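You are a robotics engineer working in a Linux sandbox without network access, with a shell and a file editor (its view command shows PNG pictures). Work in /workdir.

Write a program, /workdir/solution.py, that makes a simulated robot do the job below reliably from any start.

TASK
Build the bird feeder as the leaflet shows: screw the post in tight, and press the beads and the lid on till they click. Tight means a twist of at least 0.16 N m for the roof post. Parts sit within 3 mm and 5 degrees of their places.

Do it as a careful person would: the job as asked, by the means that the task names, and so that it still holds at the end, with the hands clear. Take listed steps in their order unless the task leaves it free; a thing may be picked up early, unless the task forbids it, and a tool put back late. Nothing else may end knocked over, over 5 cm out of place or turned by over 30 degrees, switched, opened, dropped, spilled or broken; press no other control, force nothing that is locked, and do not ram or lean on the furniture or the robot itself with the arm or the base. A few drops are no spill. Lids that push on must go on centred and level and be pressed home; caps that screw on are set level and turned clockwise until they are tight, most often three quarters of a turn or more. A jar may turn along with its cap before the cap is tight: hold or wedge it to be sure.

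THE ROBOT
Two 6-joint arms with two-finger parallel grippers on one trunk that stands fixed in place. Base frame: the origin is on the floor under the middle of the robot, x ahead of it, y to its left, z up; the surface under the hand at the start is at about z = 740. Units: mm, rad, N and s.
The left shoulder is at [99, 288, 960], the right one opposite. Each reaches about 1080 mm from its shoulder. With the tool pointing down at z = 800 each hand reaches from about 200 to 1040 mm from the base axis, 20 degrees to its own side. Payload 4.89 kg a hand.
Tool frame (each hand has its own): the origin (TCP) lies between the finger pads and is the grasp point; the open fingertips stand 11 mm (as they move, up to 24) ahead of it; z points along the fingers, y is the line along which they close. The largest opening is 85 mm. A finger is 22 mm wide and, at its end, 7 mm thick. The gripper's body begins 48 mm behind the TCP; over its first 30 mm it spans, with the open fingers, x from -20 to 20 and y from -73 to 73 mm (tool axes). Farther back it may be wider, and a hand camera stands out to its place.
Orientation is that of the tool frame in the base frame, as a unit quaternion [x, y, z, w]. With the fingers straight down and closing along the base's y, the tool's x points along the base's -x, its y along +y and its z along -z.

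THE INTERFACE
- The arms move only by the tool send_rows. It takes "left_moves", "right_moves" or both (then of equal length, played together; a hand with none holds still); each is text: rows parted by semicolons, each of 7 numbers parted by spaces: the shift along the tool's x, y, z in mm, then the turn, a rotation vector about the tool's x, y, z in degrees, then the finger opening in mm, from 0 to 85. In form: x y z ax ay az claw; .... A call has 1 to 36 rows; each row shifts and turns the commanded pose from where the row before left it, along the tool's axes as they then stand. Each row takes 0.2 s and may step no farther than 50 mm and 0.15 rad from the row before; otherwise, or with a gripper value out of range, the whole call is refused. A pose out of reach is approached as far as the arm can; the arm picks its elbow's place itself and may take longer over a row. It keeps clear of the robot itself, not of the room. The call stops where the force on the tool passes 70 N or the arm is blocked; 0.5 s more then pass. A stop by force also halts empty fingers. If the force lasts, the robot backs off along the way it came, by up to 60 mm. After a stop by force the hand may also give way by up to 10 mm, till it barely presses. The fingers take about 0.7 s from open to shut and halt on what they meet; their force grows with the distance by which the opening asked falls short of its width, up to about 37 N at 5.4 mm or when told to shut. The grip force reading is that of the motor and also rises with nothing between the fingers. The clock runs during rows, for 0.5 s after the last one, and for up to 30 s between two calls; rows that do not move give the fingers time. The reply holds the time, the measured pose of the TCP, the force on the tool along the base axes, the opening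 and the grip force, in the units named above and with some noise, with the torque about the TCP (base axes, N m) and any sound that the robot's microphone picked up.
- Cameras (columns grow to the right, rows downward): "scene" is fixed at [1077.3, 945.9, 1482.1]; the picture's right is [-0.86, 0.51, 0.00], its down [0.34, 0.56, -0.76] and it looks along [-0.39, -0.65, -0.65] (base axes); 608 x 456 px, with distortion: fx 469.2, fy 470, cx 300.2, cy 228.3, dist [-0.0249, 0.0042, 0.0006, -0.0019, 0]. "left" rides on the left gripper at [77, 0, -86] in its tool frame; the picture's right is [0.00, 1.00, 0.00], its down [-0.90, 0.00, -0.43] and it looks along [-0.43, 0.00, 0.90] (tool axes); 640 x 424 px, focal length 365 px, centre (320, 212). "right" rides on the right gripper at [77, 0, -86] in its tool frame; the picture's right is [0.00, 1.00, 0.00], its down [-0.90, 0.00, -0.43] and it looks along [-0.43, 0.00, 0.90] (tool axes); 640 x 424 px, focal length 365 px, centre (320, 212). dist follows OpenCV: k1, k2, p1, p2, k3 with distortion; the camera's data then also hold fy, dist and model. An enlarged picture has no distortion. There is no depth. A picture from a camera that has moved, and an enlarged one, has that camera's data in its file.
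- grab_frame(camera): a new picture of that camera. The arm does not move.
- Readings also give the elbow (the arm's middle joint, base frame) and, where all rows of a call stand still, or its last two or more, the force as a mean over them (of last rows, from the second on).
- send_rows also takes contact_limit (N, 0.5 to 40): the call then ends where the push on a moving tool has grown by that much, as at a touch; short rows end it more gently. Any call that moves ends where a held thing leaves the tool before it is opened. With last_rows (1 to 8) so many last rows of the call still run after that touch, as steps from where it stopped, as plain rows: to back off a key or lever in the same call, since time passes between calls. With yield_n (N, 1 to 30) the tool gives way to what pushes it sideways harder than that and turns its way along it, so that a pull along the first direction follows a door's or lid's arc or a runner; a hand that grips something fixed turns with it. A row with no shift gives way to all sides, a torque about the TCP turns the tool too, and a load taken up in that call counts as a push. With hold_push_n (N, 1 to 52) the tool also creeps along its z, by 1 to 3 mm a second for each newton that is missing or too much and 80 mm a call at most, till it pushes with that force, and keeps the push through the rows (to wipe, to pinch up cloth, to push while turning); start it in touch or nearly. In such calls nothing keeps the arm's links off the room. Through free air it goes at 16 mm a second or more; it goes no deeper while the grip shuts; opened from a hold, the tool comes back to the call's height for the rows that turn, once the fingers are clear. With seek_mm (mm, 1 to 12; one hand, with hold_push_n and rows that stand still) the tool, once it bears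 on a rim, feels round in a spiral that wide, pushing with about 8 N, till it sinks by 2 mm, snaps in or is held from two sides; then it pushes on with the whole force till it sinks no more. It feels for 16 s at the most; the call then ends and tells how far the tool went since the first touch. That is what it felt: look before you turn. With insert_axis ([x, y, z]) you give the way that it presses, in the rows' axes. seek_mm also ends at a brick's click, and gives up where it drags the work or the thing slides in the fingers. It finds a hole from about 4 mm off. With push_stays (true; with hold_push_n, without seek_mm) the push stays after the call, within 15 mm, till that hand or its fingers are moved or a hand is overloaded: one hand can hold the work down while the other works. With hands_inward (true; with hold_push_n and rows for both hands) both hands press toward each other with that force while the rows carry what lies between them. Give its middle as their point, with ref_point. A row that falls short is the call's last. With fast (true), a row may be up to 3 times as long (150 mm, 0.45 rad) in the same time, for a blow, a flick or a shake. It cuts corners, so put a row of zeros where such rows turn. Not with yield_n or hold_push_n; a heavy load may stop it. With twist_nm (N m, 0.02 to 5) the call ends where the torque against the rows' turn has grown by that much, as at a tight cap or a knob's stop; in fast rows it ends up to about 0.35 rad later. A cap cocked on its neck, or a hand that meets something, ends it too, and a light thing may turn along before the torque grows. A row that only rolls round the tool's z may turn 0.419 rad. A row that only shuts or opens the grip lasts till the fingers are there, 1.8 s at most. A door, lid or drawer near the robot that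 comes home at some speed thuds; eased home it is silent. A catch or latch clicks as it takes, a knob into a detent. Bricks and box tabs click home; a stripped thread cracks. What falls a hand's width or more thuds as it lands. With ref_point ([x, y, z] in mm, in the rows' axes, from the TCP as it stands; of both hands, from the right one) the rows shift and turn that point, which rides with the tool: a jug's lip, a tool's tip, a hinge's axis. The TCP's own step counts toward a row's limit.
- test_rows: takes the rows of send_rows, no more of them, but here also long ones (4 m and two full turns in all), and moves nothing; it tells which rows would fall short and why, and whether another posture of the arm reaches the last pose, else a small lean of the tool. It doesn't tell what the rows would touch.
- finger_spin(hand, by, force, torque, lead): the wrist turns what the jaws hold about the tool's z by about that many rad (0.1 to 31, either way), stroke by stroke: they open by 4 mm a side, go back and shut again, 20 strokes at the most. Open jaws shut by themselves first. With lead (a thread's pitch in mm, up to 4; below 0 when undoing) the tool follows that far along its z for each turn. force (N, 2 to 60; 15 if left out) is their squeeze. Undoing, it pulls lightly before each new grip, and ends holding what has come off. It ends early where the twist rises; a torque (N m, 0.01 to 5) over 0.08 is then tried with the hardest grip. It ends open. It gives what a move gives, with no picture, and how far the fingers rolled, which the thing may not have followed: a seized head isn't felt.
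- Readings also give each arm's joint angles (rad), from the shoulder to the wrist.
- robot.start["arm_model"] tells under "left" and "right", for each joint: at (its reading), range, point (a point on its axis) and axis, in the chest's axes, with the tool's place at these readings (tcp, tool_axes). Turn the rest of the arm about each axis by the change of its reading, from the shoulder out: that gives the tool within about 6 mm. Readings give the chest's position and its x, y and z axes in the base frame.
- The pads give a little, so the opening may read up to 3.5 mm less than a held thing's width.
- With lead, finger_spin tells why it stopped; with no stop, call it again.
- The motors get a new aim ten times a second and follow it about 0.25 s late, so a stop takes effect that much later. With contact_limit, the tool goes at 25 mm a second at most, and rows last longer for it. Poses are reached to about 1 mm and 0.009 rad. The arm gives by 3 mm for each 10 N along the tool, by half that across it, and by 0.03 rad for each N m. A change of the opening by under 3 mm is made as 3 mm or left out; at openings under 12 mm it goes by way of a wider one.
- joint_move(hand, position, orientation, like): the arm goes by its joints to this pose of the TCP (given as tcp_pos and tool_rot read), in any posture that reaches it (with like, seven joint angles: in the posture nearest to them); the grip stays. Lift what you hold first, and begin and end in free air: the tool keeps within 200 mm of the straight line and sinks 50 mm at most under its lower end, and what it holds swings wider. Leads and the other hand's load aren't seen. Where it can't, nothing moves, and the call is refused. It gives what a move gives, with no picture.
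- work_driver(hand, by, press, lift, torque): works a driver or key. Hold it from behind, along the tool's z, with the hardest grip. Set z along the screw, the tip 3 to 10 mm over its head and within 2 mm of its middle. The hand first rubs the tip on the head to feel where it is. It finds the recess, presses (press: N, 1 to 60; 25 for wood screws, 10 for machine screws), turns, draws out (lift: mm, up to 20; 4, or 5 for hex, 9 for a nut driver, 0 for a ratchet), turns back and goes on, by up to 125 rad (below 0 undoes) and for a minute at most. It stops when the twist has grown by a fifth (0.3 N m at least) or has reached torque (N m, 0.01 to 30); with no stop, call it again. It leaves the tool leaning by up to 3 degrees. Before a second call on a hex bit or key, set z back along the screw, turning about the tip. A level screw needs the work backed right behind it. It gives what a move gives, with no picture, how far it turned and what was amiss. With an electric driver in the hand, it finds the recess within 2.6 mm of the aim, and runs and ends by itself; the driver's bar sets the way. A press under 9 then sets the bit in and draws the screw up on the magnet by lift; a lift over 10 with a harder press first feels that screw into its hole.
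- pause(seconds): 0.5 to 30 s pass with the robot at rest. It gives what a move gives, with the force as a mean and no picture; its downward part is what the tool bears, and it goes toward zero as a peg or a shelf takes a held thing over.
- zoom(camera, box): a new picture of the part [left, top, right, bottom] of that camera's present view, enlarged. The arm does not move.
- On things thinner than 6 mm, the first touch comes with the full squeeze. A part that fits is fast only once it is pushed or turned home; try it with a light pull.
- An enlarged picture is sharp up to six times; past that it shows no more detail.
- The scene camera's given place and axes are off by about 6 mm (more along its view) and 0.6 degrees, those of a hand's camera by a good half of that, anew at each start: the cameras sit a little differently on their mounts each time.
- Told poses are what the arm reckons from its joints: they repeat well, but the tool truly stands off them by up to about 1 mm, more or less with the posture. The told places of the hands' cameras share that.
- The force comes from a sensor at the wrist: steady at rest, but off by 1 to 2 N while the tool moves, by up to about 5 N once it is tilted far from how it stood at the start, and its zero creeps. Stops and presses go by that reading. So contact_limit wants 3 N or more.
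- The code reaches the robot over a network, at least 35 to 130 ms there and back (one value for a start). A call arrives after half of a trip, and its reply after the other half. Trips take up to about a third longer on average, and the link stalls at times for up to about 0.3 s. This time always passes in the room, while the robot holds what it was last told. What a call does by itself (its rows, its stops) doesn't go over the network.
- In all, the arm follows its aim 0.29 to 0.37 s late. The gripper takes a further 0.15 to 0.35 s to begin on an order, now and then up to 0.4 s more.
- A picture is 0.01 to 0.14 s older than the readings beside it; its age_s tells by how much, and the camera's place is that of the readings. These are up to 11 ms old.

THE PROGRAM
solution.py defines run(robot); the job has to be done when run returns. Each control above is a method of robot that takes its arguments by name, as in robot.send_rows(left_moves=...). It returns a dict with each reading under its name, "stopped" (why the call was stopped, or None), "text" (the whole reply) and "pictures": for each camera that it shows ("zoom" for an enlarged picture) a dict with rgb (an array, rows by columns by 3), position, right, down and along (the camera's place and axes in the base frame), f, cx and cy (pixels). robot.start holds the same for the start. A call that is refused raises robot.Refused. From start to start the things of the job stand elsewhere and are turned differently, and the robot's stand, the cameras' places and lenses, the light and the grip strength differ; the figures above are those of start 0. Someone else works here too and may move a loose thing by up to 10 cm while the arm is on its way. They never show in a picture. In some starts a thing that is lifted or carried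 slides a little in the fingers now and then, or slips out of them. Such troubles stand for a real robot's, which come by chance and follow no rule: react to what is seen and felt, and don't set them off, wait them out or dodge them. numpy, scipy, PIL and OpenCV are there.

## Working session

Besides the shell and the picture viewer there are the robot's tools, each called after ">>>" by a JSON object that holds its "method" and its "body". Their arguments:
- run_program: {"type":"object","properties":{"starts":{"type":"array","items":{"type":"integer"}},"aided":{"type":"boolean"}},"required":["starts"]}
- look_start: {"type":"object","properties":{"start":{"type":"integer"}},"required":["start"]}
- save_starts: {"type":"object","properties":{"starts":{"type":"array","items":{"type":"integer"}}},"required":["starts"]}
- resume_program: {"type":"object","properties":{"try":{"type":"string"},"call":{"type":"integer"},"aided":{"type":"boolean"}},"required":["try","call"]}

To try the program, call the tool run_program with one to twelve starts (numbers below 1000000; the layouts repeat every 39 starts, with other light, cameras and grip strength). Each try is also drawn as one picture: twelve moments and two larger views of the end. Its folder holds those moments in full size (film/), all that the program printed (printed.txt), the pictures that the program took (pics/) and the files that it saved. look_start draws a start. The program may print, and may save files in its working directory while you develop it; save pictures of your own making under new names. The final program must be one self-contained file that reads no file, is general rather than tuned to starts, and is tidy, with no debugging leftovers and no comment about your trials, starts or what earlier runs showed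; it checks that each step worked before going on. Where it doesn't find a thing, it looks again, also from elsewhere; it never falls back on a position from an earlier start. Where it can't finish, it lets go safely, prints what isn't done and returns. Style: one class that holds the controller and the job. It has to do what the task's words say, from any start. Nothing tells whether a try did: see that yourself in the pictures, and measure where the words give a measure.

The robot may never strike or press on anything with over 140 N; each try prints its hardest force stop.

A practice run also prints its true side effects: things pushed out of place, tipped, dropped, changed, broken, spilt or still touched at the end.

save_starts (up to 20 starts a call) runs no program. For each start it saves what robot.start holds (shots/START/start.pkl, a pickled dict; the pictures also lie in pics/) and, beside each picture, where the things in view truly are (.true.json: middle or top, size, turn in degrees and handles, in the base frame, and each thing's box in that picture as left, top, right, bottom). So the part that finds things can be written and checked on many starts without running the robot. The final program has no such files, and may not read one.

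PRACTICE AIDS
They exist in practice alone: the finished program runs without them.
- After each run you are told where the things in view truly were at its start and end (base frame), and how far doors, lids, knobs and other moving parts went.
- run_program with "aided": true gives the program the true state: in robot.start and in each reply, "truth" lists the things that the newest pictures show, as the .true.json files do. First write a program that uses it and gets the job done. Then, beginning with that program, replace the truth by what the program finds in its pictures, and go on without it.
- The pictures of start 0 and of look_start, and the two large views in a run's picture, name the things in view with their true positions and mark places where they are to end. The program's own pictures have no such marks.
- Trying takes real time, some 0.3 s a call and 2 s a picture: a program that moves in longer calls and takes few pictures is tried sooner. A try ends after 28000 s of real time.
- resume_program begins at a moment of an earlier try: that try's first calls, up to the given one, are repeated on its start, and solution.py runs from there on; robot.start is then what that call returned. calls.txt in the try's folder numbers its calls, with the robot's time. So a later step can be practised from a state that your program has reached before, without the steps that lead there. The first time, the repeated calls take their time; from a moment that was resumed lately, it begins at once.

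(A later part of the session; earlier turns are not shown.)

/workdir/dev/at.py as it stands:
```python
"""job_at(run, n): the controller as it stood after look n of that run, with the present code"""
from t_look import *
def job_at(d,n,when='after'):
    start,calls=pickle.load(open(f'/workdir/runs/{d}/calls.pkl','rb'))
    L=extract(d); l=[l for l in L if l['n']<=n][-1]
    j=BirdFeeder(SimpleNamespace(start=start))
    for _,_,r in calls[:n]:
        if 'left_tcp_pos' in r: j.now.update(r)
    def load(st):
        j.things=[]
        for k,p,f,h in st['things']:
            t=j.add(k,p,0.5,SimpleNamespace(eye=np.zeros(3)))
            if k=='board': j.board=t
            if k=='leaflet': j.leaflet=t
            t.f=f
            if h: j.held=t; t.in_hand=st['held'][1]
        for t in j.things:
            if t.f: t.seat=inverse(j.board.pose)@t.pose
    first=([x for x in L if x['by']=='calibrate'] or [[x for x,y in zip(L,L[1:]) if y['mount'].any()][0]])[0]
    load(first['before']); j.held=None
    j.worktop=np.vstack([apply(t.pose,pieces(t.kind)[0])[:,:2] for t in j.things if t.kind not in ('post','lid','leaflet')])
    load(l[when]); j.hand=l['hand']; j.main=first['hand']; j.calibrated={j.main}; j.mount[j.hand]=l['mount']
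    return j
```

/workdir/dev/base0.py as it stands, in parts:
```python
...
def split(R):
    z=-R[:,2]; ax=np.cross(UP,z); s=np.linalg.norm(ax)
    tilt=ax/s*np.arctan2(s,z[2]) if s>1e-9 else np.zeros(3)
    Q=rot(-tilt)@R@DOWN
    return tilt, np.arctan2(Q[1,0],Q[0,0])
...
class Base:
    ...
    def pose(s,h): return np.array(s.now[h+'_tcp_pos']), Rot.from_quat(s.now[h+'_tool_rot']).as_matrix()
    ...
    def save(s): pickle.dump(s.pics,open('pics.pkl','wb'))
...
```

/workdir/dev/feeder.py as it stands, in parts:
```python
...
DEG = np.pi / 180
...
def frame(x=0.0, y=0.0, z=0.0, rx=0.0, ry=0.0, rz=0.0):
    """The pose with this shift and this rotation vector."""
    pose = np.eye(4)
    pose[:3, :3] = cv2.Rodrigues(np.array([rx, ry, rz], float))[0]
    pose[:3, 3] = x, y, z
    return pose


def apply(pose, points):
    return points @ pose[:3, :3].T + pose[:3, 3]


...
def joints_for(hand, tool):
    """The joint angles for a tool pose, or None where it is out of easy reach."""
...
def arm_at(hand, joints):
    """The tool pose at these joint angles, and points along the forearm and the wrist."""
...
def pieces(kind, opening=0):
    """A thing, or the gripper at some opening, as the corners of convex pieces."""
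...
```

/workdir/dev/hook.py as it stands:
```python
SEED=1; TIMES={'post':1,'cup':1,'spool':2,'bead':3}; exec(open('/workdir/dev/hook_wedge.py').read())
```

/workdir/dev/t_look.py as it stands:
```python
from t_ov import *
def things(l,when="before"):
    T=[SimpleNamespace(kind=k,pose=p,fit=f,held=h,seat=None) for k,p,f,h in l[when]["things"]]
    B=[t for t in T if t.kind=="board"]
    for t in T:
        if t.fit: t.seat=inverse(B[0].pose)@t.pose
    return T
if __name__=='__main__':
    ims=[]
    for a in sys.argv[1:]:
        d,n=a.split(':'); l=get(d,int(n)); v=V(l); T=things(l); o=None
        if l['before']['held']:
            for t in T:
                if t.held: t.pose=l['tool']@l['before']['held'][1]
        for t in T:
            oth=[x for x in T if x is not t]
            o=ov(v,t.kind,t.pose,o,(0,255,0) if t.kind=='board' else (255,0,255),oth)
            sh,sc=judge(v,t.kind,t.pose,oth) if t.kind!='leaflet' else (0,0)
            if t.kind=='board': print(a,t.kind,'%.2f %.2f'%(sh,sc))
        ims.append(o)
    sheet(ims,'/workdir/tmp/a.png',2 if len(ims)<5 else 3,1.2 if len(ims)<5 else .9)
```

>>> {"method": "run_program", "body": {"starts": [59,60,61,63]}}

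```text
start 59: the program ran to its end; ended at 2644 s after 882 calls; force stops 0; side effects: none; picture: runs/038_start59/film.png
truly, at the start (base frame, mm): feeder board middle [695.0, 315.0, 780.0], turned 128.0 degrees; seed cup middle [634.0, 557.0, 763.0], turned 85.0 degrees; seed cup middle [877.0, 703.0, 763.0], turned 37.0 degrees; thread spool middle [555.0, 285.0, 754.0], turned 82.0 degrees; thread spool middle [407.0, 264.0, 754.0], turned -70.0 degrees; thread spool middle [589.0, 234.0, 754.0], turned -163.0 degrees; long rail middle [580.0, 158.0, 746.0], turned -56.0 degrees; long rail middle [517.0, 128.0, 746.0], turned -44.0 degrees; short rail middle [520.0, 57.0, 746.0], turned -41.0 degrees; short rail middle [589.0, -94.0, 746.0], turned 160.0 degrees; roof post middle [729.0, 600.0, 752.0], turned 33.0 degrees; wooden bead middle [582.0, 432.0, 751.0], turned -83.0 degrees; wooden bead middle [773.0, 646.0, 751.0], turned 58.0 degrees; wooden bead middle [801.0, 395.0, 751.0], turned 58.0 degrees; wooden bead middle [432.0, 68.0, 751.0], turned -49.0 degrees; pot lid middle [929.0, 517.0, 764.0], turned 153.0 degrees
truly, at the end (base frame, mm): feeder board middle [694.0, 315.0, 780.0], turned 128.0 degrees; seed cup middle [666.0, 352.0, 774.0], turned 139.0 degrees; seed cup middle [723.0, 279.0, 774.0], turned 106.0 degrees; thread spool middle [686.0, 416.0, 772.0], turned 30.0 degrees; thread spool middle [790.0, 281.0, 772.0], turned -90.0 degrees; thread spool middle [702.0, 213.0, 772.0], turned 0.0 degrees; thread spool middle [599.0, 349.0, 772.0], turned 165.0 degrees; long rail middle [651.0, 280.0, 792.0], turned -52.0 degrees; long rail middle [739.0, 348.0, 792.0], turned -52.0 degrees; short rail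 middle [746.0, 248.0, 804.0], turned 38.0 degrees; short rail middle [643.0, 382.0, 804.0], turned -142.0 degrees; roof post middle [694.0, 315.0, 826.0], turned 171.0 degrees; wooden bead middle [686.0, 416.0, 821.0], turned 56.0 degrees; wooden bead middle [790.0, 281.0, 821.0], turned 65.0 degrees; wooden bead middle [599.0, 349.0, 821.0], turned 54.0 degrees; wooden bead middle [703.0, 214.0, 821.0], turned 19.0 degrees
The bird feeder is built.

start 60: the program ran to its end; ended at 1596 s after 528 calls; force stops 1, the hardest at 408 N; side effects: pressed on window table with the arm or base; picture: runs/038_start60/film.png
truly, at the start (base frame, mm): feeder board middle [698.0, 127.0, 780.0], turned -132.0 degrees; seed cup middle [791.0, 275.0, 763.0], turned -14.0 degrees; seed cup middle [756.0, 461.0, 763.0], turned -14.0 degrees; thread spool middle [735.0, 312.0, 754.0], turned -69.0 degrees; thread spool middle [607.0, 275.0, 754.0], turned 20.0 degrees; thread spool middle [532.0, 203.0, 754.0], turned 132.0 degrees; thread spool middle [345.0, 79.0, 754.0], turned -7.0 degrees; long rail middle [720.0, -7.0, 746.0], turned 45.0 degrees; long rail middle [496.0, 52.0, 746.0], turned -50.0 degrees; short rail middle [448.0, 0.0, 746.0], turned -37.0 degrees; short rail middle [544.0, -150.0, 746.0], turned -8.0 degrees; roof post middle [851.0, 101.0, 754.0], turned 122.0 degrees; wooden bead middle [638.0, 339.0, 751.0], turned 94.0 degrees; wooden bead middle [903.0, 197.0, 751.0], turned 146.0 degrees; wooden bead middle [497.0, 167.0, 751.0], turned -27.0 degrees; wooden bead middle [381.0, -42.0, 751.0], turned -97.0 degrees
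truly, at the end (base frame, mm): feeder board middle [700.0, 127.0, 780.0], turned -131.0 degrees; seed cup middle [670.0, 91.0, 774.0], turned -105.0 degrees; seed cup middle [730.0, 162.0, 774.0], turned -130.0 degrees; thread spool middle [797.0, 154.0, 772.0], turned -94.0 degrees; thread spool middle [602.0, 98.0, 772.0], turned -19.0 degrees; thread spool middle [715.0, 226.0, 772.0], turned 61.0 degrees; thread spool middle [685.0, 26.0, 772.0], turned -33.0 degrees; long rail middle [741.0, 90.0, 792.0], turned 49.0 degrees; long rail middle [659.0, 163.0, 792.0], turned 49.0 degrees; short rail middle [644.0, 63.0, 804.0], turned -41.0 degrees; short rail middle [756.0, 191.0, 804.0], turned -41.0 degrees; roof post middle [700.0, 127.0, 826.0], turned 19.0 degrees; wooden bead middle [638.0, 339.0, 751.0], turned 94.0 degrees; wooden bead middle [909.0, 198.0, 751.0], turned 146.0 degrees; wooden bead middle [630.0, 0.0, 751.0], turned 72.0 degrees; wooden bead middle [381.0, -42.0, 751.0], turned -97.0 degrees
Stopped: the left arm has no way back. Not fitted: bead, lid.

start 61: the program ran to its end; ended at 2748 s after 913 calls; force stops 0; side effects: none; picture: runs/038_start61/film.png
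truly, at the start (base frame, mm): feeder board middle [624.0, 286.0, 780.0], turned -146.0 degrees; seed cup middle [675.0, 473.0, 763.0], turned -1.0 degrees; seed cup middle [816.0, 603.0, 763.0], turned -87.0 degrees; thread spool middle [409.0, 37.0, 754.0], turned -140.0 degrees; thread spool middle [381.0, 191.0, 754.0], turned -72.0 degrees; thread spool middle [297.0, 105.0, 754.0], turned 72.0 degrees; thread spool middle [359.0, 126.0, 754.0], turned 168.0 degrees; long rail middle [534.0, 110.0, 746.0], turned -41.0 degrees; long rail middle [501.0, 81.0, 746.0], turned -45.0 degrees; short rail middle [518.0, -25.0, 746.0], turned -32.0 degrees; short rail middle [459.0, -69.0, 746.0], turned -30.0 degrees; roof post middle [501.0, 381.0, 807.0], turned -39.0 degrees; wooden bead middle [713.0, 147.0, 751.0], turned 99.0 degrees; wooden bead middle [437.0, 308.0, 751.0], turned 119.0 degrees; wooden bead middle [602.0, 452.0, 751.0], turned 101.0 degrees; wooden bead middle [808.0, 267.0, 751.0], turned 165.0 degrees
truly, at the end (base frame, mm): feeder board middle [622.0, 283.0, 780.0], turned -146.0 degrees; seed cup middle [583.0, 257.0, 774.0], turned -90.0 degrees; seed cup middle [660.0, 309.0, 774.0], turned 127.0 degrees; thread spool middle [722.0, 285.0, 772.0], turned -154.0 degrees; thread spool middle [520.0, 281.0, 772.0], turned 41.0 degrees; thread spool middle [661.0, 375.0, 772.0], turned 27.0 degrees; long rail middle [653.0, 237.0, 792.0], turned 34.0 degrees; long rail middle [591.0, 329.0, 792.0], turned 34.0 degrees; short rail middle [552.0, 236.0, 804.0], turned -56.0 degrees; short rail middle [692.0, 331.0, 804.0], turned -56.0 degrees; roof post middle [622.0, 283.0, 826.0], turned 127.0 degrees; wooden bead middle [662.0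, 376.0, 821.0], turned 54.0 degrees; wooden bead middle [520.0, 282.0, 821.0], turned 62.0 degrees; wooden bead middle [581.0, 190.0, 821.0], turned -162.0 degrees; wooden bead middle [723.0, 285.0, 821.0], turned -55.0 degrees; pot lid middle [622.0, 283.0, 907.0], turned -52.0 degrees
The bird feeder is built.

start 63: the program ran to its end; ended at 2370 s after 801 calls; force stops 0; side effects: none; picture: runs/038_start63/film.png
truly, at the start (base frame, mm): feeder board middle [735.0, 264.0, 780.0], turned -137.0 degrees; seed cup middle [721.0, 437.0, 763.0], turned -121.0 degrees; seed cup middle [762.0, 525.0, 763.0], turned 28.0 degrees; thread spool middle [711.0, 78.0, 754.0], turned 110.0 degrees; thread spool middle [672.0, 367.0, 754.0], turned -26.0 degrees; thread spool middle [410.0, 58.0, 754.0], turned -169.0 degrees; thread spool middle [372.0, 113.0, 754.0], turned -26.0 degrees; long rail middle [596.0, 130.0, 746.0], turned -44.0 degrees; long rail middle [435.0, 125.0, 746.0], turned -49.0 degrees; short rail middle [651.0, -55.0, 746.0], turned 123.0 degrees; short rail middle [582.0, -107.0, 746.0], turned -66.0 degrees; roof post middle [597.0, 373.0, 754.0], turned -37.0 degrees; wooden bead middle [506.0, 276.0, 751.0], turned -100.0 degrees; wooden bead middle [892.0, 613.0, 751.0], turned -116.0 degrees; wooden bead middle [558.0, 236.0, 751.0], turned -72.0 degrees; wooden bead middle [465.0, 205.0, 751.0], turned 114.0 degrees
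truly, at the end (base frame, mm): feeder board middle [735.0, 266.0, 780.0], turned -137.0 degrees; seed cup middle [702.0, 234.0, 774.0], turned -133.0 degrees; seed cup middle [770.0, 297.0, 774.0], turned -100.0 degrees; thread spool middle [760.0, 364.0, 772.0], turned 140.0 degrees; thread spool middle [636.0, 248.0, 772.0], turned -156.0 degrees; thread spool middle [835.0, 283.0, 772.0], turned -28.0 degrees; long rail middle [699.0, 306.0, 792.0], turned 43.0 degrees; long rail middle [773.0, 226.0, 792.0], turned 43.0 degrees; short rail middle [673.0, 208.0, 804.0], turned 133.0 degrees; short rail middle [797.0, 324.0, 804.0], turned -47.0 degrees; roof post middle [735.0, 266.0, 826.0], turned 119.0 degrees; wooden bead middle [636.0, 248.0, 821.0], turned 116.0 degrees; wooden bead middle [835.0, 283.0, 821.0], turned -177.0 degrees; wooden bead middle [760.0, 364.0, 821.0], turned -121.0 degrees; wooden bead middle [710.0, 168.0, 821.0], turned 100.0 degrees; pot lid middle [735.0, 266.0, 907.0], turned -124.0 degrees
The bird feeder is built.
```

```bash
cd /workdir; grep -n "FORCED" runs/038_start60/log.txt; grep -v "lose_held\|>add\|>forget" runs/038_start60/log.txt | cut -c1-330 | tail -45
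```

```text
190:  FORCED left the tool post by board [803. 255. 755.] 1 22
444:  FORCED left the tool cup by board [718.  -4. 761.] 1 14
597:  FORCED left the tool spool by board [767. 234. 753.] 1 22
639:  FORCED left the tool spool by board [573. 122. 753.] 1 22
1085:  FORCED left the tool bead by board [642.  21. 751.] 1 14
>do_step bead
 >search f
 <search True #509 (0.0s)
 >examine bead [497.21, 166.8, 751.0] bead<497.2 166.8 740.0 y0.0 t0.0>
  >park
  #510 l t1531 n13  p[486.9, 173.1, 838.8] F[1.2, -0.5, 0.5] T0.03 o84.7 
  #511 zoom
  #512 l t1536 n21  p[495.1, 156.1, 838.7] F[1.8, -0.8, 0.4] T0.08 o84.7 
  #513 zoom
  #514 l t1544 n36  p[506.2, 173.2, 839.7] F[0.1, -1.1, 0.0] T0.01 o84.7 
  #515 zoom
 <examine True #515 bead [497, 167, 751] t0 (7.1s)
 >mount_part bead<497.1 166.9 740.0 y0.0 t0.0>
  >fetch left bead<497.1 166.9 740.0 y0.0 t0.0> f [21]
   >plan left bead<497.1 166.9 740.0 y0.0 t0.0> [4] [21]
   <plan [<497.1 166.9 740.0 y-15.0 t0.0>,<-0.0 0.0 27.0 y0.0 t180.0>] #515 (0.9s)
   >park
   #516 l t1558 n23  p[497.2, 167.0, 821.9] F[0.8, -0.5, 0.5] T0.04 o31.5 
   #517 grab_frame
   #518 l t1562 n11 {'contact_limit': 6} p[497.6, 166.9, 767.2] F[1.1, -0.9, 0.5] T0.03 o31.5 
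   #519 l t1563 n1  p[497.6, 166.9, 767.2] F[1.3, -0.5, 0.7] T0.03 o21.3 
   #520 l t1565 n3  p[497.4, 167.9, 807.2] F[1.1, -0.3, -0.7] T0.02 o21.3 
  <fetch True #520 (1.2s)
  #521 l t1574 n36  p[454.6, 147.6, 805.8] F[1.9, -0.7, 0.5] T0.14 o21.3 
  #522 l t1582 n36  p[630.5, 11.2, 844.8] F[2.5, -0.2, 1.4] T0.22 o21.3 
  #523 l t1584 n7  p[630.5, 11.1, 844.8] F[2.5, -0.5, 1.6] T0.26 o21.3 
  #524 l t1588 n19 {'contact_limit': 6} p[630.4, 11.0, 775.2] F[2.9, -0.2, 2.2] T0.26 o21.3 
  #525 l t1590 n1  p[630.4, 11.0, 775.2] F[2.9, 0.0, 2.3] T0.24 o27.7 
  #526 l t1592 n4  p[630.4, 11.0, 775.2] F[2.8, 0.0, 2.4] T0.23 o27.7 
  FORCED left the tool bead by board [642.  21. 751.] 1 14
  #527 l t1593 n4  p[630.5, 9.9, 844.6] F[2.8, 0.3, 1.7] T0.19 o27.7 
 <mount_part False #527 (1.9s)
 >put_away
 <put_away None #527 (0.0s)
 >search f
  >find_fallen bead
  <find_fallen False #527 (0.0s)
  >overlook [648.76, 26.67, 740.0] 0 480
   >park
   #528 l t1596 n28  p[715.5, -6.5, 897.5] F[91.0, 7.7, 37.1] T0.65 o14.8 stops so far: 1, the hardest at 408 N | stopped in row 6 (left hand): the force on the tool passed its limit at 408 N (the readings are from after the stop); the commanded pose is now the measured one
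   >park
   >park
>put_away
<put_away None #528 (0.0s)
END cpu 257
```

```bash
cd /workdir/dev; python3 - <<'E'
from at import *
s,c=pickle.load(open('../runs/038_start60/calls.pkl','rb'))
for n in range(521,529):
    r=c[n-1][2]; 
    tool=frame(*r['left_tcp_pos'],*Rotation.from_quat(r['left_tool_rot']).as_rotvec())
    jm=joints_for('left',tool)
    print(n,r['left_tcp_pos'],tool[:3,2].round(2),tool[:3,0].round(2),r['left_joint angles'],None if jm is None else jm.round(2),r['left_elbow'])
print(c[527][2]['text'])
r=c[526][2]; tool=frame(*r['left_tcp_pos'],*Rotation.from_quat(r['left_tool_rot']).as_rotvec())
for row in c[527][1]['left_moves'].split(';')[:12]:
    v=np.array(row.split(),float); tool=tool@frame(*v[:3],*v[3:6]*DEG); print(tool[:3,3].round(),tool[:3,2].round(2),joints_for('left',tool).round(2))
j=job_at('038_start60',527); print(j.leaflet.pose.round(2))
E
ls ../runs/038_start60/film
```

```text
521 [454.6, 147.6, 805.8] [ 0.29  0.37 -0.88] [-0.34  0.9   0.26] [0.56, 0.403, 0.0, 2.203, 2.665, 2.056, -0.724] [ 0.56  0.4   2.2   2.67  2.05 -0.72] [198.1, 324.9, 1351.1]
522 [630.5, 11.2, 844.8] [ 0.67  0.57 -0.47] [0.35 0.31 0.88] [0.733, 0.862, 0.0, 1.588, 2.69, 2.637, -1.836] [ 0.73  0.86  1.59  2.69  2.64 -1.84] [295.2, 199.0, 1237.2]
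523 [630.5, 11.1, 844.8] [ 0.67  0.57 -0.47] [0.35 0.31 0.88] [0.733, 0.862, 0.0, 1.588, 2.688, 2.637, -1.834] [ 0.73  0.86  1.59  2.69  2.64 -1.84] [295.2, 199.0, 1237.2]
524 [630.4, 11.0, 775.2] [ 0.67  0.57 -0.47] [0.35 0.31 0.88] [0.733, 0.993, 0.0, 1.562, 2.794, 2.637, -1.834] [ 0.73  0.99  1.56  2.8   2.64 -1.84] [320.1, 176.1, 1192.0]
525 [630.4, 11.0, 775.2] [ 0.67  0.57 -0.47] [0.35 0.31 0.88] [0.733, 0.993, 0.0, 1.562, 2.794, 2.637, -1.834] [ 0.73  0.99  1.56  2.8   2.64 -1.84] [320.1, 176.1, 1192.0]
526 [630.4, 11.0, 775.2] [ 0.67  0.57 -0.47] [0.35 0.31 0.88] [0.733, 0.993, 0.0, 1.562, 2.794, 2.637, -1.834] [ 0.73  0.99  1.56  2.8   2.64 -1.84] [320.1, 176.1, 1192.0]
527 [630.5, 9.9, 844.6] [ 0.67  0.57 -0.47] [0.35 0.31 0.88] [0.735, 0.864, 0.0, 1.585, 2.684, 2.637, -1.833] [ 0.73  0.86  1.59  2.69  2.64 -1.83] [295.1, 198.1, 1236.0]
528 [715.5, -6.5, 897.5] [ 0.66  0.74 -0.13] [-0.15  0.3   0.94] [0.712, 1.07, 0.0, 1.199, 2.423, 3.007, -1.412] None [338.0, 171.1, 1164.1]
time: 1596.2
left_tcp_pos: [715.5, -6.5, 897.5]
left_tool_rot: [0.63, 0.41, 0.637, -0.171]
left_ft_force: [91.0, 7.7, 37.1]
left_torque: [-0.95, 3.24, 0.65]
left_opening: 14.8
left_grasp_force: 0.1
left_joint angles: [0.712, 1.07, 0.0, 1.199, 2.423, 3.007, -1.412]
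left_elbow: [338.0, 171.1, 1164.1]
right_tcp_pos: [337.5, -420.0, 1121.3]
right_tool_rot: [-0.001, 1.0, 0.0, 0.001]
right_ft_force: [-1.6, -0.1, 1.6]
right_torque: [0.03, -0.16, -0.01]
right_opening: 85.1
right_grasp_force: 0.0
right_joint angles: [-0.499, -0.607, 0.0, 2.04, 1.433, 1.571, -0.503]
right_elbow: [-149.8, -298.1, 1308.8]
left joints allow a turn about the tool's z of: [0.0, 0.0]
chest position: [-1.9, 0.1, 959.9]
chest axes: [[1.0, 0.0001, 0.0022], [-0.0001, 1.0, 0.0], [-0.0022, 0.0, 1.0]]
stops so far: 1, the hardest at 408 N
stopped in row 6 (left hand): the force on the tool passed its limit at 408 N (the readings are from after the stop); the commanded pose is now the measured one
[630.  10. 884.] [ 0.67  0.57 -0.47] [ 0.73  0.79  1.59  2.62  2.64 -1.83]
[630.  10. 924.] [ 0.67  0.57 -0.47] [ 0.73  0.73  1.58  2.55  2.64 -1.83]
[630.  10. 964.] [ 0.67  0.57 -0.47] [ 0.73  0.67  1.56  2.47  2.64 -1.83]
[ 630.   10. 1003.] [ 0.67  0.57 -0.47] [ 0.73  0.61  1.53  2.39  2.64 -1.83]
[ 630.   10. 1043.] [ 0.67  0.57 -0.47] [ 0.73  0.57  1.5   2.3   2.64 -1.83]
[ 630.   10. 1082.] [ 0.67  0.57 -0.47] [ 0.73  0.53  1.45  2.22  2.64 -1.83]
[ 630.   10. 1082.] [ 0.67  0.57 -0.47] [ 0.73  0.53  1.45  2.22  2.64 -1.83]
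[ 630.   21. 1079.] [ 0.65  0.56 -0.52] [ 0.71  0.5   1.47  2.2   2.58 -1.75]
[ 629.   32. 1076.] [ 0.62  0.54 -0.57] [ 0.69  0.47  1.48  2.19  2.51 -1.66]
[ 627.   42. 1073.] [ 0.59  0.52 -0.62] [ 0.67  0.44  1.5   2.17  2.45 -1.57]
[ 624.   51. 1071.] [ 0.56  0.49 -0.67] [ 0.64  0.42  1.52  2.16  2.39 -1.48]
[ 620.   60. 1068.] [ 0.53  0.47 -0.71] [ 0.62  0.39  1.53  2.14  2.33 -1.4 ]
[[ 7.2000e-01  6.9000e-01  0.0000e+00  8.1523e+02]
 [-6.9000e-01  7.2000e-01  0.0000e+00  1.9950e+01]
 [ 0.0000e+00  0.0000e+00  1.0000e+00  7.4000e+02]
 [ 0.0000e+00  0.0000e+00  0.0000e+00  1.0000e+00]]
00_0s.png
01_43s.png
02_82s.png
03_144s.png
04_234s.png
05_362s.png
06_505s.png
07_713s.png
08_933s.png
09_1169s.png
10_1372s.png
11_1596s.png
```

View /workdir/runs/038_start60/film.png

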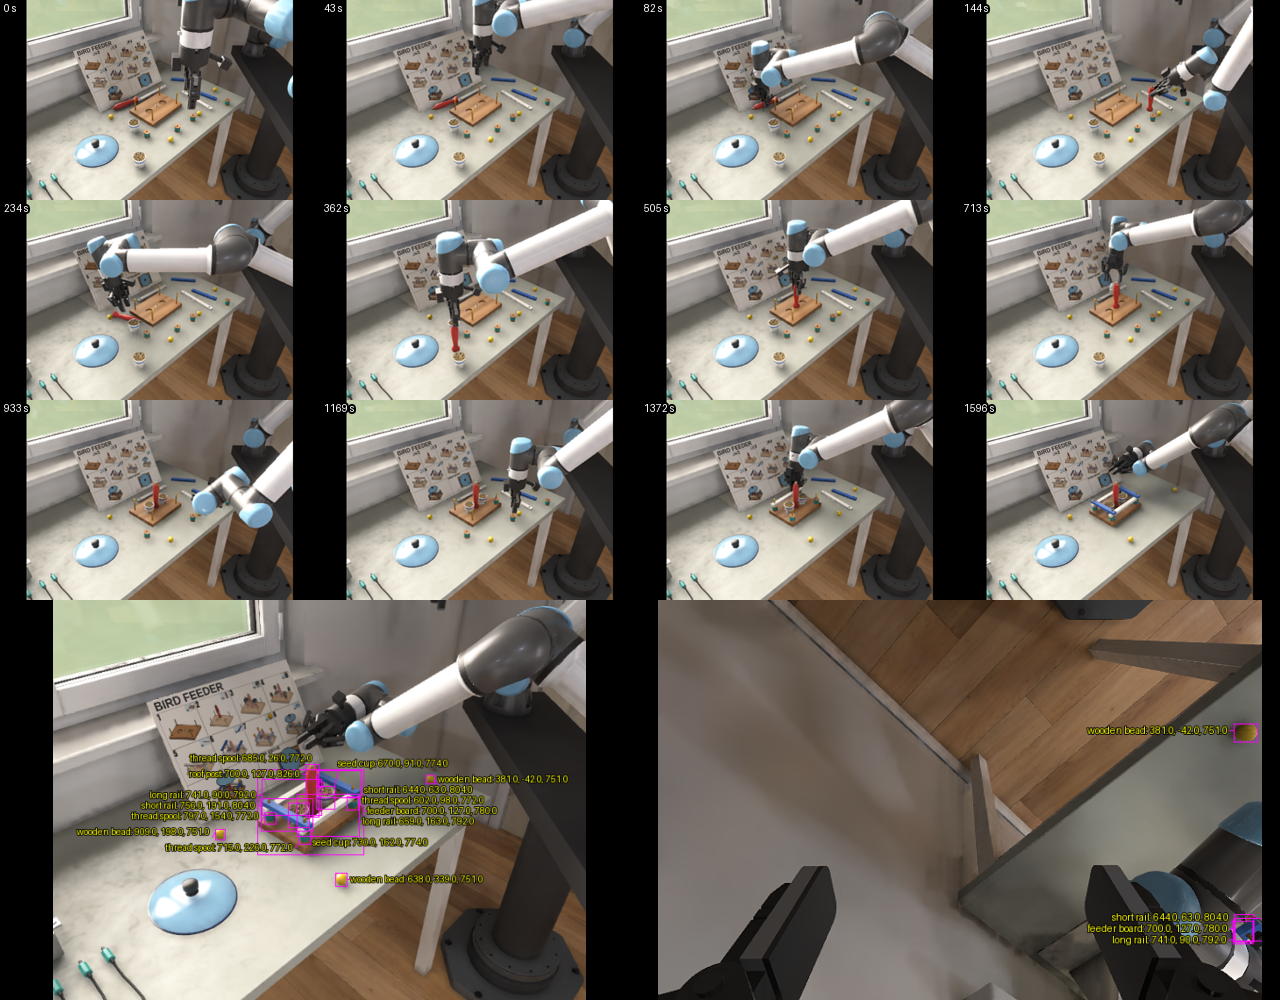

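```bash
cd /workdir; rm dev/hook.py; cat > solution.py <<'E'
import sys,pickle; sys.path.insert(0,'/workdir/dev')
from feeder import *
def run(robot):
    s,c=pickle.load(open('/workdir/runs/038_start60/calls.pkl','rb'))
    rows=c[527][1]['left_moves'].split(';')
    for n in (4,5,6,7,12,28):
        r=robot.test_rows(left_moves=';'.join(rows[:n])); print(n,{k:v for k,v in r.items() if k!='text'} if n==4 else '',r['text'])
E
cd dev; cat > t_swing.py <<'E'
import glob,pickle,numpy as np,re
from feeder import *
allj=[]
for d in sorted(glob.glob('/workdir/runs/03[3568]_*')):
    try: s,c=pickle.load(open(d+'/calls.pkl','rb'))
    except Exception: continue
    prev=s; Js=[]; dev=[]
    for n,(m,kw,r) in enumerate(c):
        if m=='send_rows':
            h='left' if 'left_moves' in kw else 'right'
            tool=frame(*prev[h+'_tcp_pos'],*Rotation.from_quat(prev[h+'_tool_rot']).as_rotvec())
            R=kw[h+'_moves'].split(';')
            for row in R:
                v=np.array(row.split(),float); tool=tool@frame(*v[:3],*v[3:6]*DEG); q=joints_for(h,tool)
                if q is not None: Js.append(np.r_[q,n+1])
        if 'left_tcp_pos' in r: prev=r
    Js=np.array(Js); allj.append(Js); a=Js[Js[:,4].argmax()]; b=Js[Js[:,4].argmin()]
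    print(d[-12:],'max swing',a.round(2).tolist(),'min %.2f'%b[4],'j4 %.2f %.2f'%(Js[:,3].min(),Js[:,3].max()))
    del s,c
np.save('/workdir/tmp/allj.npy',np.vstack(allj))
E
python3 t_swing.py
```

```text
/033_start14 max swing [0.36, 0.87, 0.96, 2.0, 1.88, 1.05, 21.0] min 0.76 j4 1.24 2.29
/033_start41 max swing [0.53, 0.42, 1.73, 2.32, 1.88, 1.05, 28.0] min 1.22 j4 1.44 2.97
/033_start46 max swing [0.36, 0.5, 2.3, 3.08, 2.43, -1.95, 333.0] min 1.22 j4 1.44 3.68
/033_start47 max swing [0.34, 0.52, 1.58, 2.27, 1.88, 1.05, 34.0] min 1.22 j4 1.42 2.81
/033_start48 max swing [0.41, 0.48, 1.64, 2.29, 1.88, 1.05, 24.0] min 1.22 j4 1.44 2.92
/033_start49 max swing [-0.12, 0.76, 1.77, 3.06, 1.94, -2.58, 29.0] min 1.22 j4 1.44 3.63
/033_start52 max swing [-0.16, 0.9, 1.09, 1.45, 1.94, -0.56, 33.0] min 1.22 j4 1.23 3.89
/033_start53 max swing [0.37, 1.17, 0.69, 2.01, 2.04, 1.23, 175.0] min 0.77 j4 1.29 3.13
/033_start55 max swing [0.34, 0.37, 1.81, 2.35, 1.88, 1.05, 20.0] min 1.22 j4 1.29 4.25
/033_start56 max swing [0.31, 0.5, 1.6, 2.27, 1.88, 1.05, 26.0] min 1.22 j4 1.44 2.74
/033_start57 max swing [0.35, 0.65, 1.55, 2.31, 1.91, 1.25, 233.0] min 1.16 j4 1.26 3.86
/033_start58 max swing [-0.09, 0.89, 1.41, 2.53, 2.35, -1.9, 35.0] min 1.22 j4 1.44 3.33
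035_start131 max swing [0.37, 1.1, 0.72, 1.99, 2.04, 1.22, 157.0] min 0.85 j4 1.26 3.44
/035_start14 max swing [0.37, 1.11, 0.65, 1.89, 2.04, 1.29, 160.0] min 0.83 j4 1.40 3.33
035_start170 max swing [0.37, 1.11, 0.66, 1.91, 2.05, 1.26, 381.0] min 1.10 j4 1.09 3.70
035_start209 max swing [0.37, 1.12, 0.64, 1.91, 2.04, 1.25, 179.0] min 0.96 j4 0.62 3.33
/035_start81 max swing [0.32, 0.5, 1.61, 2.28, 1.88, 1.05, 22.0] min 0.97 j4 1.20 3.59
/035_start90 max swing [0.38, 1.0, 1.25, 2.7, 2.16, -2.27, 29.0] min 1.09 j4 1.17 3.56
/035_start92 max swing [0.38, 1.1, 0.69, 1.94, 2.04, 1.23, 195.0] min 1.11 j4 1.25 3.77
/035_start93 max swing [0.25, 0.55, 1.53, 2.25, 1.88, 1.05, 46.0] min 1.22 j4 1.39 3.14
/036_start20 max swing [-0.16, 0.95, 1.16, 1.73, 2.3, -1.03, 28.0] min 1.22 j4 1.41 3.42
/036_start21 max swing [0.41, 0.42, 1.69, 2.47, 1.89, 0.67, 147.0] min 0.94 j4 1.44 3.51
/036_start22 max swing [0.27, 0.21, 2.02, 2.4, 1.88, 1.06, 24.0] min 1.04 j4 1.44 3.35
/036_start23 max swing [0.54, 0.3, 2.39, 2.86, 2.16, 1.28, 238.0] min 1.09 j4 1.44 3.97
/036_start24 max swing [0.23, 0.27, 2.54, 3.18, 2.31, -2.1, 35.0] min 1.13 j4 1.44 3.63
/036_start25 max swing [0.03, 0.48, 2.18, 2.87, 1.91, 0.99, 126.0] min 1.22 j4 0.91 3.81
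/036_start26 max swing [0.38, 0.45, 1.69, 2.31, 1.88, 1.05, 28.0] min 0.86 j4 1.43 3.41
/036_start39 max swing [0.27, 0.66, 1.58, 1.75, 1.99, 2.48, 53.0] min 1.21 j4 0.95 3.23
/036_start40 max swing [0.44, 0.42, 1.73, 2.32, 1.88, 1.05, 24.0] min 1.10 j4 1.44 3.17
/036_start43 max swing [-0.03, 0.65, 1.64, 2.47, 2.36, -1.83, 33.0] min 1.22 j4 1.44 3.53
/036_start45 max swing [0.39, 0.46, 1.66, 2.29, 1.88, 1.05, 28.0] min 0.74 j4 1.44 3.73
/036_start50 max swing [0.2, 1.17, 0.67, 1.32, 2.22, -0.82, 36.0] min 1.20 j4 1.05 3.37
/038_start59 max swing [0.39, 0.31, 2.54, 3.45, 2.53, -2.28, 606.0] min 0.50 j4 0.51 4.35
/038_start60 max swing [0.73, 0.53, 1.45, 2.22, 2.64, -1.83, 528.0] min 0.54 j4 1.01 3.77
/038_start61 max swing [0.49, 0.75, 1.67, 2.36, 2.66, -1.5, 326.0] min 0.49 j4 0.91 4.06
/038_start63 max swing [0.49, 0.88, 1.6, 3.12, 2.34, -2.39, 364.0] min 0.49 j4 0.64 4.29
```

>>> {"method": "resume_program", "body": {"try": "038_start60", "call": 527}}

```text
start 60: the program ran to its end; ended at 1594 s after 6 calls; force stops 0; side effects: none; picture: runs/039_start60/film.png
truly, at the start (base frame, mm): feeder board middle [698.0, 127.0, 780.0], turned -132.0 degrees; seed cup middle [791.0, 275.0, 763.0], turned -14.0 degrees; seed cup middle [756.0, 461.0, 763.0], turned -14.0 degrees; thread spool middle [735.0, 312.0, 754.0], turned -69.0 degrees; thread spool middle [607.0, 275.0, 754.0], turned 20.0 degrees; thread spool middle [532.0, 203.0, 754.0], turned 132.0 degrees; thread spool middle [345.0, 79.0, 754.0], turned -7.0 degrees; long rail middle [720.0, -7.0, 746.0], turned 45.0 degrees; long rail middle [496.0, 52.0, 746.0], turned -50.0 degrees; short rail middle [448.0, 0.0, 746.0], turned -37.0 degrees; short rail middle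 [544.0, -150.0, 746.0], turned -8.0 degrees; roof post middle [851.0, 101.0, 754.0], turned 122.0 degrees; wooden bead middle [638.0, 339.0, 751.0], turned 94.0 degrees; wooden bead middle [903.0, 197.0, 751.0], turned 146.0 degrees; wooden bead middle [497.0, 167.0, 751.0], turned -27.0 degrees; wooden bead middle [381.0, -42.0, 751.0], turned -97.0 degrees
truly, at the end (base frame, mm): feeder board middle [700.0, 127.0, 780.0], turned -131.0 degrees; seed cup middle [670.0, 91.0, 774.0], turned -105.0 degrees; seed cup middle [730.0, 162.0, 774.0], turned -130.0 degrees; thread spool middle [797.0, 154.0, 772.0], turned -94.0 degrees; thread spool middle [602.0, 98.0, 772.0], turned -19.0 degrees; thread spool middle [715.0, 226.0, 772.0], turned 61.0 degrees; thread spool middle [685.0, 26.0, 772.0], turned -33.0 degrees; long rail middle [741.0, 90.0, 792.0], turned 49.0 degrees; long rail middle [659.0, 163.0, 792.0], turned 49.0 degrees; short rail middle [644.0, 63.0, 804.0], turned -41.0 degrees; short rail middle [756.0, 191.0, 804.0], turned -41.0 degrees; roof post middle [700.0, 127.0, 826.0], turned 19.0 degrees; wooden bead middle [638.0, 339.0, 751.0], turned 94.0 degrees; wooden bead middle [909.0, 198.0, 751.0], turned 146.0 degrees; wooden bead middle [630.0, 0.0, 751.0], turned 72.0 degrees; wooden bead middle [381.0, -42.0, 751.0], turned -97.0 degrees
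4 {'stopped': None, 'every row is in reach': '', 'pictures': {}} every row is in reach
5  every row is in reach
6  every row is in reach
7  every row is in reach
12  every row is in reach
28  every row is in reach
```

```bash
cd /workdir; cat > solution.py <<'E'
import sys,pickle; sys.path.insert(0,'/workdir/dev')
from feeder import *
def run(robot):
    s,c=pickle.load(open('/workdir/runs/038_start60/calls.pkl','rb'))
    rows=c[527][1]['left_moves'].split(';')
    for n in range(9):
        r=robot.send_rows(left_moves=rows[n]); print(n+1,r['time'],r['left_tcp_pos'],r['left_joint angles'],r['left_ft_force'],r['left_opening'],r['stopped'],[l for l in r['text'].split('\n') if 'allow' in l])
        if r['stopped']: break
E
```

```text
(no output)
```

>>> {"method": "resume_program", "body": {"try": "038_start60", "call": 527}}

```text
start 60: the program ran to its end; ended at 1597 s after 1 calls; force stops 1, the hardest at 403 N; side effects: bf short0 is still touched; pressed on window table with the arm or base; picture: runs/040_start60/film.png
truly, at the start (base frame, mm): feeder board middle [698.0, 127.0, 780.0], turned -132.0 degrees; seed cup middle [791.0, 275.0, 763.0], turned -14.0 degrees; seed cup middle [756.0, 461.0, 763.0], turned -14.0 degrees; thread spool middle [735.0, 312.0, 754.0], turned -69.0 degrees; thread spool middle [607.0, 275.0, 754.0], turned 20.0 degrees; thread spool middle [532.0, 203.0, 754.0], turned 132.0 degrees; thread spool middle [345.0, 79.0, 754.0], turned -7.0 degrees; long rail middle [720.0, -7.0, 746.0], turned 45.0 degrees; long rail middle [496.0, 52.0, 746.0], turned -50.0 degrees; short rail middle [448.0, 0.0, 746.0], turned -37.0 degrees; short rail middle [544.0, -150.0, 746.0], turned -8.0 degrees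; roof post middle [851.0, 101.0, 754.0], turned 122.0 degrees; wooden bead middle [638.0, 339.0, 751.0], turned 94.0 degrees; wooden bead middle [903.0, 197.0, 751.0], turned 146.0 degrees; wooden bead middle [497.0, 167.0, 751.0], turned -27.0 degrees; wooden bead middle [381.0, -42.0, 751.0], turned -97.0 degrees
truly, at the end (base frame, mm): feeder board middle [718.0, 114.0, 784.0], turned -123.0 degrees; seed cup middle [692.0, 74.0, 778.0], turned -93.0 degrees; seed cup middle [743.0, 154.0, 778.0], turned -122.0 degrees; thread spool middle [810.0, 155.0, 778.0], turned -87.0 degrees; thread spool middle [626.0, 72.0, 773.0], turned -10.0 degrees; thread spool middle [718.0, 215.0, 773.0], turned 70.0 degrees; thread spool middle [719.0, 12.0, 779.0], turned -63.0 degrees; long rail middle [764.0, 85.0, 799.0], turned 57.0 degrees; long rail middle [671.0, 144.0, 793.0], turned 57.0 degrees; short rail middle [670.0, 44.0, 809.0], turned -33.0 degrees; short rail middle [763.0, 186.0, 808.0], turned -33.0 degrees; roof post middle [716.0, 116.0, 829.0], turned 28.0 degrees; wooden bead middle [638.0, 339.0, 751.0], turned 94.0 degrees; wooden bead middle [909.0, 198.0, 751.0], turned 146.0 degrees; wooden bead middle [630.0, -1.0, 751.0], turned 70.0 degrees; wooden bead middle [381.0, -42.0, 751.0], turned -97.0 degrees
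1 1597.0 [724.8, 17.8, 789.7] [0.679, 1.237, 0.0, 1.166, 2.564, 2.99, -1.342] [158.3, 27.1, -158.8] 36.5 stopped in row 1 (left hand): the force on the tool passed its limit at 403 N (the readings are from after the stop); the commanded pose is now the measured one ["left joints allow a turn about the tool's z of: [1.571, -2.094]"]
```

```bash
cd /workdir/dev; python3 - <<'E'
import pickle
s,c=pickle.load(open('../runs/038_start60/calls.pkl','rb'))
for n in range(516,529):
    r=c[n-1][2]; print(n,r.get('left_joint angles'),[l[-16:] for l in r['text'].split('\n') if 'allow' in l], r.get('time'))
print(c[527][1]['left_moves'][:200]); print(c[526][1]['left_moves'][:200])
print(s['arm_model']['left'])
E
cd ..; cat > solution.py <<'E'
import sys,pickle; sys.path.insert(0,'/workdir/dev')
from feeder import *
def run(robot):
    s,c=pickle.load(open('/workdir/runs/038_start60/calls.pkl','rb'))
    v=np.array(c[527][1]['left_moves'].split(';')[0].split(),float)
    for k,o in ((0,85),(0,27.7),(.1,27.7),(.1,27.7),(.1,27.7),(.1,27.7),(.2,27.7),(.2,27.7),(.2,27.7),(.5,27.7),(1,27.7)):
        r=robot.send_rows(left_moves=' '.join('%.3f'%x for x in (*v[:6]*k,o))); print(k,o,r['time'],r['left_tcp_pos'],r['left_joint angles'],r['left_ft_force'],r['left_opening'],r['stopped'],[l[-16:] for l in r['text'].split('\n') if 'allow' in l])
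        if r['stopped']: break
E
```

```text
516 [0.257, 0.321, 0.0, 2.119, 2.44, 1.573, -0.007] [' [2.967, -2.967]'] 1558.1
517 None [] None
518 [0.257, 0.445, 0.0, 2.149, 2.594, 1.573, -0.007] [' [2.967, -2.967]'] 1562.0
519 [0.257, 0.445, 0.0, 2.149, 2.594, 1.573, 0.002] [' [2.967, -2.967]'] 1563.4
520 [0.255, 0.353, 0.0, 2.129, 2.482, 1.573, 0.0] [' [2.967, -2.967]'] 1564.8
521 [0.56, 0.403, 0.0, 2.203, 2.665, 2.056, -0.724] [' [2.269, -3.665]'] 1573.5
522 [0.733, 0.862, 0.0, 1.588, 2.69, 2.637, -1.836] [' [1.222, -4.887]'] 1581.5
523 [0.733, 0.862, 0.0, 1.588, 2.688, 2.637, -1.834] [' [1.222, -4.887]'] 1583.7
524 [0.733, 0.993, 0.0, 1.562, 2.794, 2.637, -1.834] [' [1.222, -4.887]'] 1588.2
525 [0.733, 0.993, 0.0, 1.562, 2.794, 2.637, -1.834] [' [1.222, -4.887]'] 1590.1
526 [0.733, 0.993, 0.0, 1.562, 2.794, 2.637, -1.834] [' [1.222, -4.887]'] 1591.7
527 [0.735, 0.864, 0.0, 1.585, 2.684, 2.637, -1.833] [' [1.222, -4.887]'] 1593.2
528 [0.712, 1.07, 0.0, 1.199, 2.423, 3.007, -1.412] ['z of: [0.0, 0.0]'] 1596.2
34.996 0.307 -18.613 0.000 -0.000 0.000 85.000;34.996 0.307 -18.613 0.000 -0.000 0.000 85.000;34.996 0.307 -18.613 0.000 -0.000 0.000 85.000;34.996 0.307 -18.613 0.000 -0.000 0.000 85.000;34.996 0.307
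20.600 0.181 -10.956 0.000 -0.000 0.000 28.000;20.600 0.181 -10.956 0.000 -0.000 0.000 28.000;20.600 0.181 -10.956 0.000 -0.000 0.000 28.000;0.000 -0.000 0.000 0.000 -0.000 0.000 28.000
{'at': [-0.38188, 0.1124, 0.0, 1.63363, 1.7483, 1.57115, -0.38188], 'range': [[-2.96706, 2.96706], [-1.65806, 1.95477], [0.0, 0.0], [0.03491, 2.86234], [-1.15192, 4.76475], [-2.96706, 2.96706], [-3.05433, 3.05433]], 'point': [[60.0, 420.0, 0.0], [111.4, 291.9, 0.0], [111.4, 291.9, 0.0], [106.8, 431.3, 422.3], [465.0, 575.1, 354.0], [512.4, 457.2, 354.0], [605.3, 494.6, 254.2]], 'axis': [[0.0, 0.0, -1.0], [-0.3726, 0.928, 0.0], [0.0, 0.0, 0.0], [-0.3726, 0.928, 0.0], [0.3726, -0.928, 0.0], [0.928, 0.3726, 0.0022], [-0.0019, -0.0012, 1.0]], 'slides': [False, False, False, False, False, False, False], 'tcp': [605.6, 494.8, 112.2], 'tool_axes': [[-1.0, 0.0001, -0.0019], [0.0001, 1.0, 0.0012], [0.0019, 0.0012, -1.0]]}
```

>>> {"method": "resume_program", "body": {"try": "038_start60", "call": 527}}

```text
start 60: the program ran to its end; ended at 1598 s after 1 calls; force stops 1, the hardest at 379 N; side effects: bf cup1 does not stay where it was left; pressed on window table with the arm or base; picture: runs/041_start60/film.png
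truly, at the start (base frame, mm): feeder board middle [698.0, 127.0, 780.0], turned -132.0 degrees; seed cup middle [791.0, 275.0, 763.0], turned -14.0 degrees; seed cup middle [756.0, 461.0, 763.0], turned -14.0 degrees; thread spool middle [735.0, 312.0, 754.0], turned -69.0 degrees; thread spool middle [607.0, 275.0, 754.0], turned 20.0 degrees; thread spool middle [532.0, 203.0, 754.0], turned 132.0 degrees; thread spool middle [345.0, 79.0, 754.0], turned -7.0 degrees; long rail middle [720.0, -7.0, 746.0], turned 45.0 degrees; long rail middle [496.0, 52.0, 746.0], turned -50.0 degrees; short rail middle [448.0, 0.0, 746.0], turned -37.0 degrees; short rail middle [544.0, -150.0, 746.0], turned -8.0 degrees; roof post middle [851.0, 101.0, 754.0], turned 122.0 degrees; wooden bead middle [638.0, 339.0, 751.0], turned 94.0 degrees; wooden bead middle [903.0, 197.0, 751.0], turned 146.0 degrees; wooden bead middle [497.0, 167.0, 751.0], turned -27.0 degrees; wooden bead middle [381.0, -42.0, 751.0], turned -97.0 degrees
truly, at the end (base frame, mm): feeder board middle [872.0, 100.0, 813.0], turned -129.0 degrees; seed cup middle [845.0, 71.0, 813.0], turned -102.0 degrees; seed cup middle [890.0, 150.0, 799.0], turned -130.0 degrees; thread spool middle [968.0, 134.0, 819.0], turned -90.0 degrees; thread spool middle [780.0, 63.0, 791.0], turned -16.0 degrees; thread spool middle [886.0, 195.0, 778.0], turned 63.0 degrees; thread spool middle [862.0, 2.0, 833.0], turned -125.0 degrees; long rail middle [906.0, 76.0, 857.0], turned 51.0 degrees; long rail middle [828.0, 135.0, 803.0], turned 51.0 degrees; short rail middle [805.0, 44.0, 857.0], turned -41.0 degrees; short rail middle [918.0, 176.0, 834.0], turned -37.0 degrees; roof post middle [861.0, 113.0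, 855.0], turned 24.0 degrees; wooden bead middle [638.0, 339.0, 751.0], turned 94.0 degrees; wooden bead middle [939.0, 233.0, 752.0], turned 163.0 degrees; wooden bead middle [764.0, -50.0, 752.0], turned -68.0 degrees; wooden bead middle [381.0, -42.0, 751.0], turned -97.0 degrees
0 85 1595.9 [721.7, 13.4, 781.4] [0.686, 1.237, 0.0, 1.138, 2.321, 3.005, -1.269] [20.3, 70.8, 63.1] 52.8 stopped in row 1 (left hand): the force on the tool passed its limit at 379 N (the readings are from after the stop); the commanded pose is now the measured one [': [1.571, -1.92]']
```

```bash
cd /workdir/dev; python3 - <<'E'
from feeder import *
J=np.load('../tmp/allj.npy')
def parts(op):
    P=pieces('gripper',op); return dict(fing=np.vstack(P[:4]),cam=P[6],body=np.vstack([P[4],P[5]]))
def clear(q,pts):
    tool,sp=arm_at('left',q); p=apply(tool,pts)
    out=[]
    for a,b in ((sp[0],sp[2]),(sp[2],sp[4])):
        t=np.clip((p-a)@(b-a)/((b-a)@(b-a)),0,1); out.append(np.linalg.norm(p-a-t[:,None]*(b-a),axis=1).min())
    return out
q=np.array([0.735,0.864,1.585,2.684,2.637,-1.833])
for op in (28,50,85): print('crash',op,{k:np.round(clear(q,v)) for k,v in parts(op).items()})
S=J[np.unique((J[:,3:6]/.05).round(),axis=0,return_index=True)[1]]; print(len(J),len(S))
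for k,v in parts(85).items():
    D=np.array([clear(q[:6],v) for q in S])
    for i in (0,1):
        o=np.argsort(D[:,i]); print(k,i,np.percentile(D[:,i],[0,.1,1,5,20]).round(),[S[m,3:].round(2).tolist() for m in o[[0,5,15]]])
for s in (2.2,2.3,2.4,2.5,2.6):
  for j4s in ((.5,4.6),(1.,4.6),(-1,4.6)):
    print(s,j4s,{k:np.min([clear(np.array([0,.8,1.5,j4,s,r]),v) for j4 in np.arange(*j4s,.25) for r in np.arange(-3,3,.2)],axis=0).round() for k,v in parts(85).items()})
E
```

```text
crash 28 {'fing': array([61., 61.]), 'cam': array([96., 96.]), 'body': array([81., 81.])}
crash 50 {'fing': array([59., 59.]), 'cam': array([96., 96.]), 'body': array([81., 81.])}
crash 85 {'fing': array([56., 56.]), 'cam': array([96., 96.]), 'body': array([81., 81.])}
135775 13301
fing 0 [ 56.  64.  96. 144. 169.] [[2.22, 2.64, -1.83, 528.0], [2.62, 2.64, -1.83, 528.0], [2.14, 2.65, -1.51, 331.0]]
fing 1 [ 56.  64.  96. 137. 154.] [[2.22, 2.64, -1.83, 528.0], [2.62, 2.64, -1.83, 528.0], [2.14, 2.65, -1.51, 331.0]]
cam 0 [ 43.  50.  73. 112. 151.] [[1.54, 2.37, -0.97, 843.0], [2.31, 2.43, -1.16, 326.0], [1.73, 2.3, -1.03, 28.0]]
cam 1 [ 43.  50.  72. 107. 124.] [[1.54, 2.37, -0.97, 843.0], [2.31, 2.43, -1.16, 326.0], [1.73, 2.3, -1.03, 28.0]]
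body 0 [ 79.  81. 113. 143. 171.] [[2.36, 2.66, -1.5, 326.0], [1.98, 2.65, -1.51, 331.0], [2.62, 2.64, -1.83, 528.0]]
body 1 [ 79.  81. 112. 129. 145.] [[2.36, 2.66, -1.5, 326.0], [1.98, 2.65, -1.51, 331.0], [2.62, 2.64, -1.83, 528.0]]
2.2 (0.5, 4.6) {'fing': array([ 80., 103.]), 'cam': array([46., 62.]), 'body': array([86., 97.])}
2.2 (1.0, 4.6) {'fing': array([ 96., 103.]), 'cam': array([57., 62.]), 'body': array([86., 97.])}
2.2 (-1, 4.6) {'fing': array([  0., 103.]), 'cam': array([ 2., 62.]), 'body': array([ 2., 97.])}
2.3 (0.5, 4.6) {'fing': array([73., 91.]), 'cam': array([38., 51.]), 'body': array([73., 89.])}
2.3 (1.0, 4.6) {'fing': array([83., 91.]), 'cam': array([45., 51.]), 'body': array([73., 89.])}
2.3 (-1, 4.6) {'fing': array([ 1., 91.]), 'cam': array([ 2., 51.]), 'body': array([ 1., 89.])}
2.4 (0.5, 4.6) {'fing': array([66., 80.]), 'cam': array([31., 40.]), 'body': array([61., 81.])}
2.4 (1.0, 4.6) {'fing': array([70., 80.]), 'cam': array([32., 40.]), 'body': array([61., 81.])}
2.4 (-1, 4.6) {'fing': array([ 6., 80.]), 'cam': array([ 3., 40.]), 'body': array([ 1., 81.])}
2.5 (0.5, 4.6) {'fing': array([57., 69.]), 'cam': array([22., 30.]), 'body': array([48., 73.])}
2.5 (1.0, 4.6) {'fing': array([57., 69.]), 'cam': array([22., 30.]), 'body': array([48., 73.])}
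2.5 (-1, 4.6) {'fing': array([ 0., 69.]), 'cam': array([ 1., 30.]), 'body': array([ 1., 73.])}
2.6 (0.5, 4.6) {'fing': array([46., 59.]), 'cam': array([12., 20.]), 'body': array([35., 66.])}
2.6 (1.0, 4.6) {'fing': array([46., 59.]), 'cam': array([12., 20.]), 'body': array([35., 66.])}
2.6 (-1, 4.6) {'fing': array([ 2., 59.]), 'cam': array([ 2., 20.]), 'body': array([ 3., 66.])}
```

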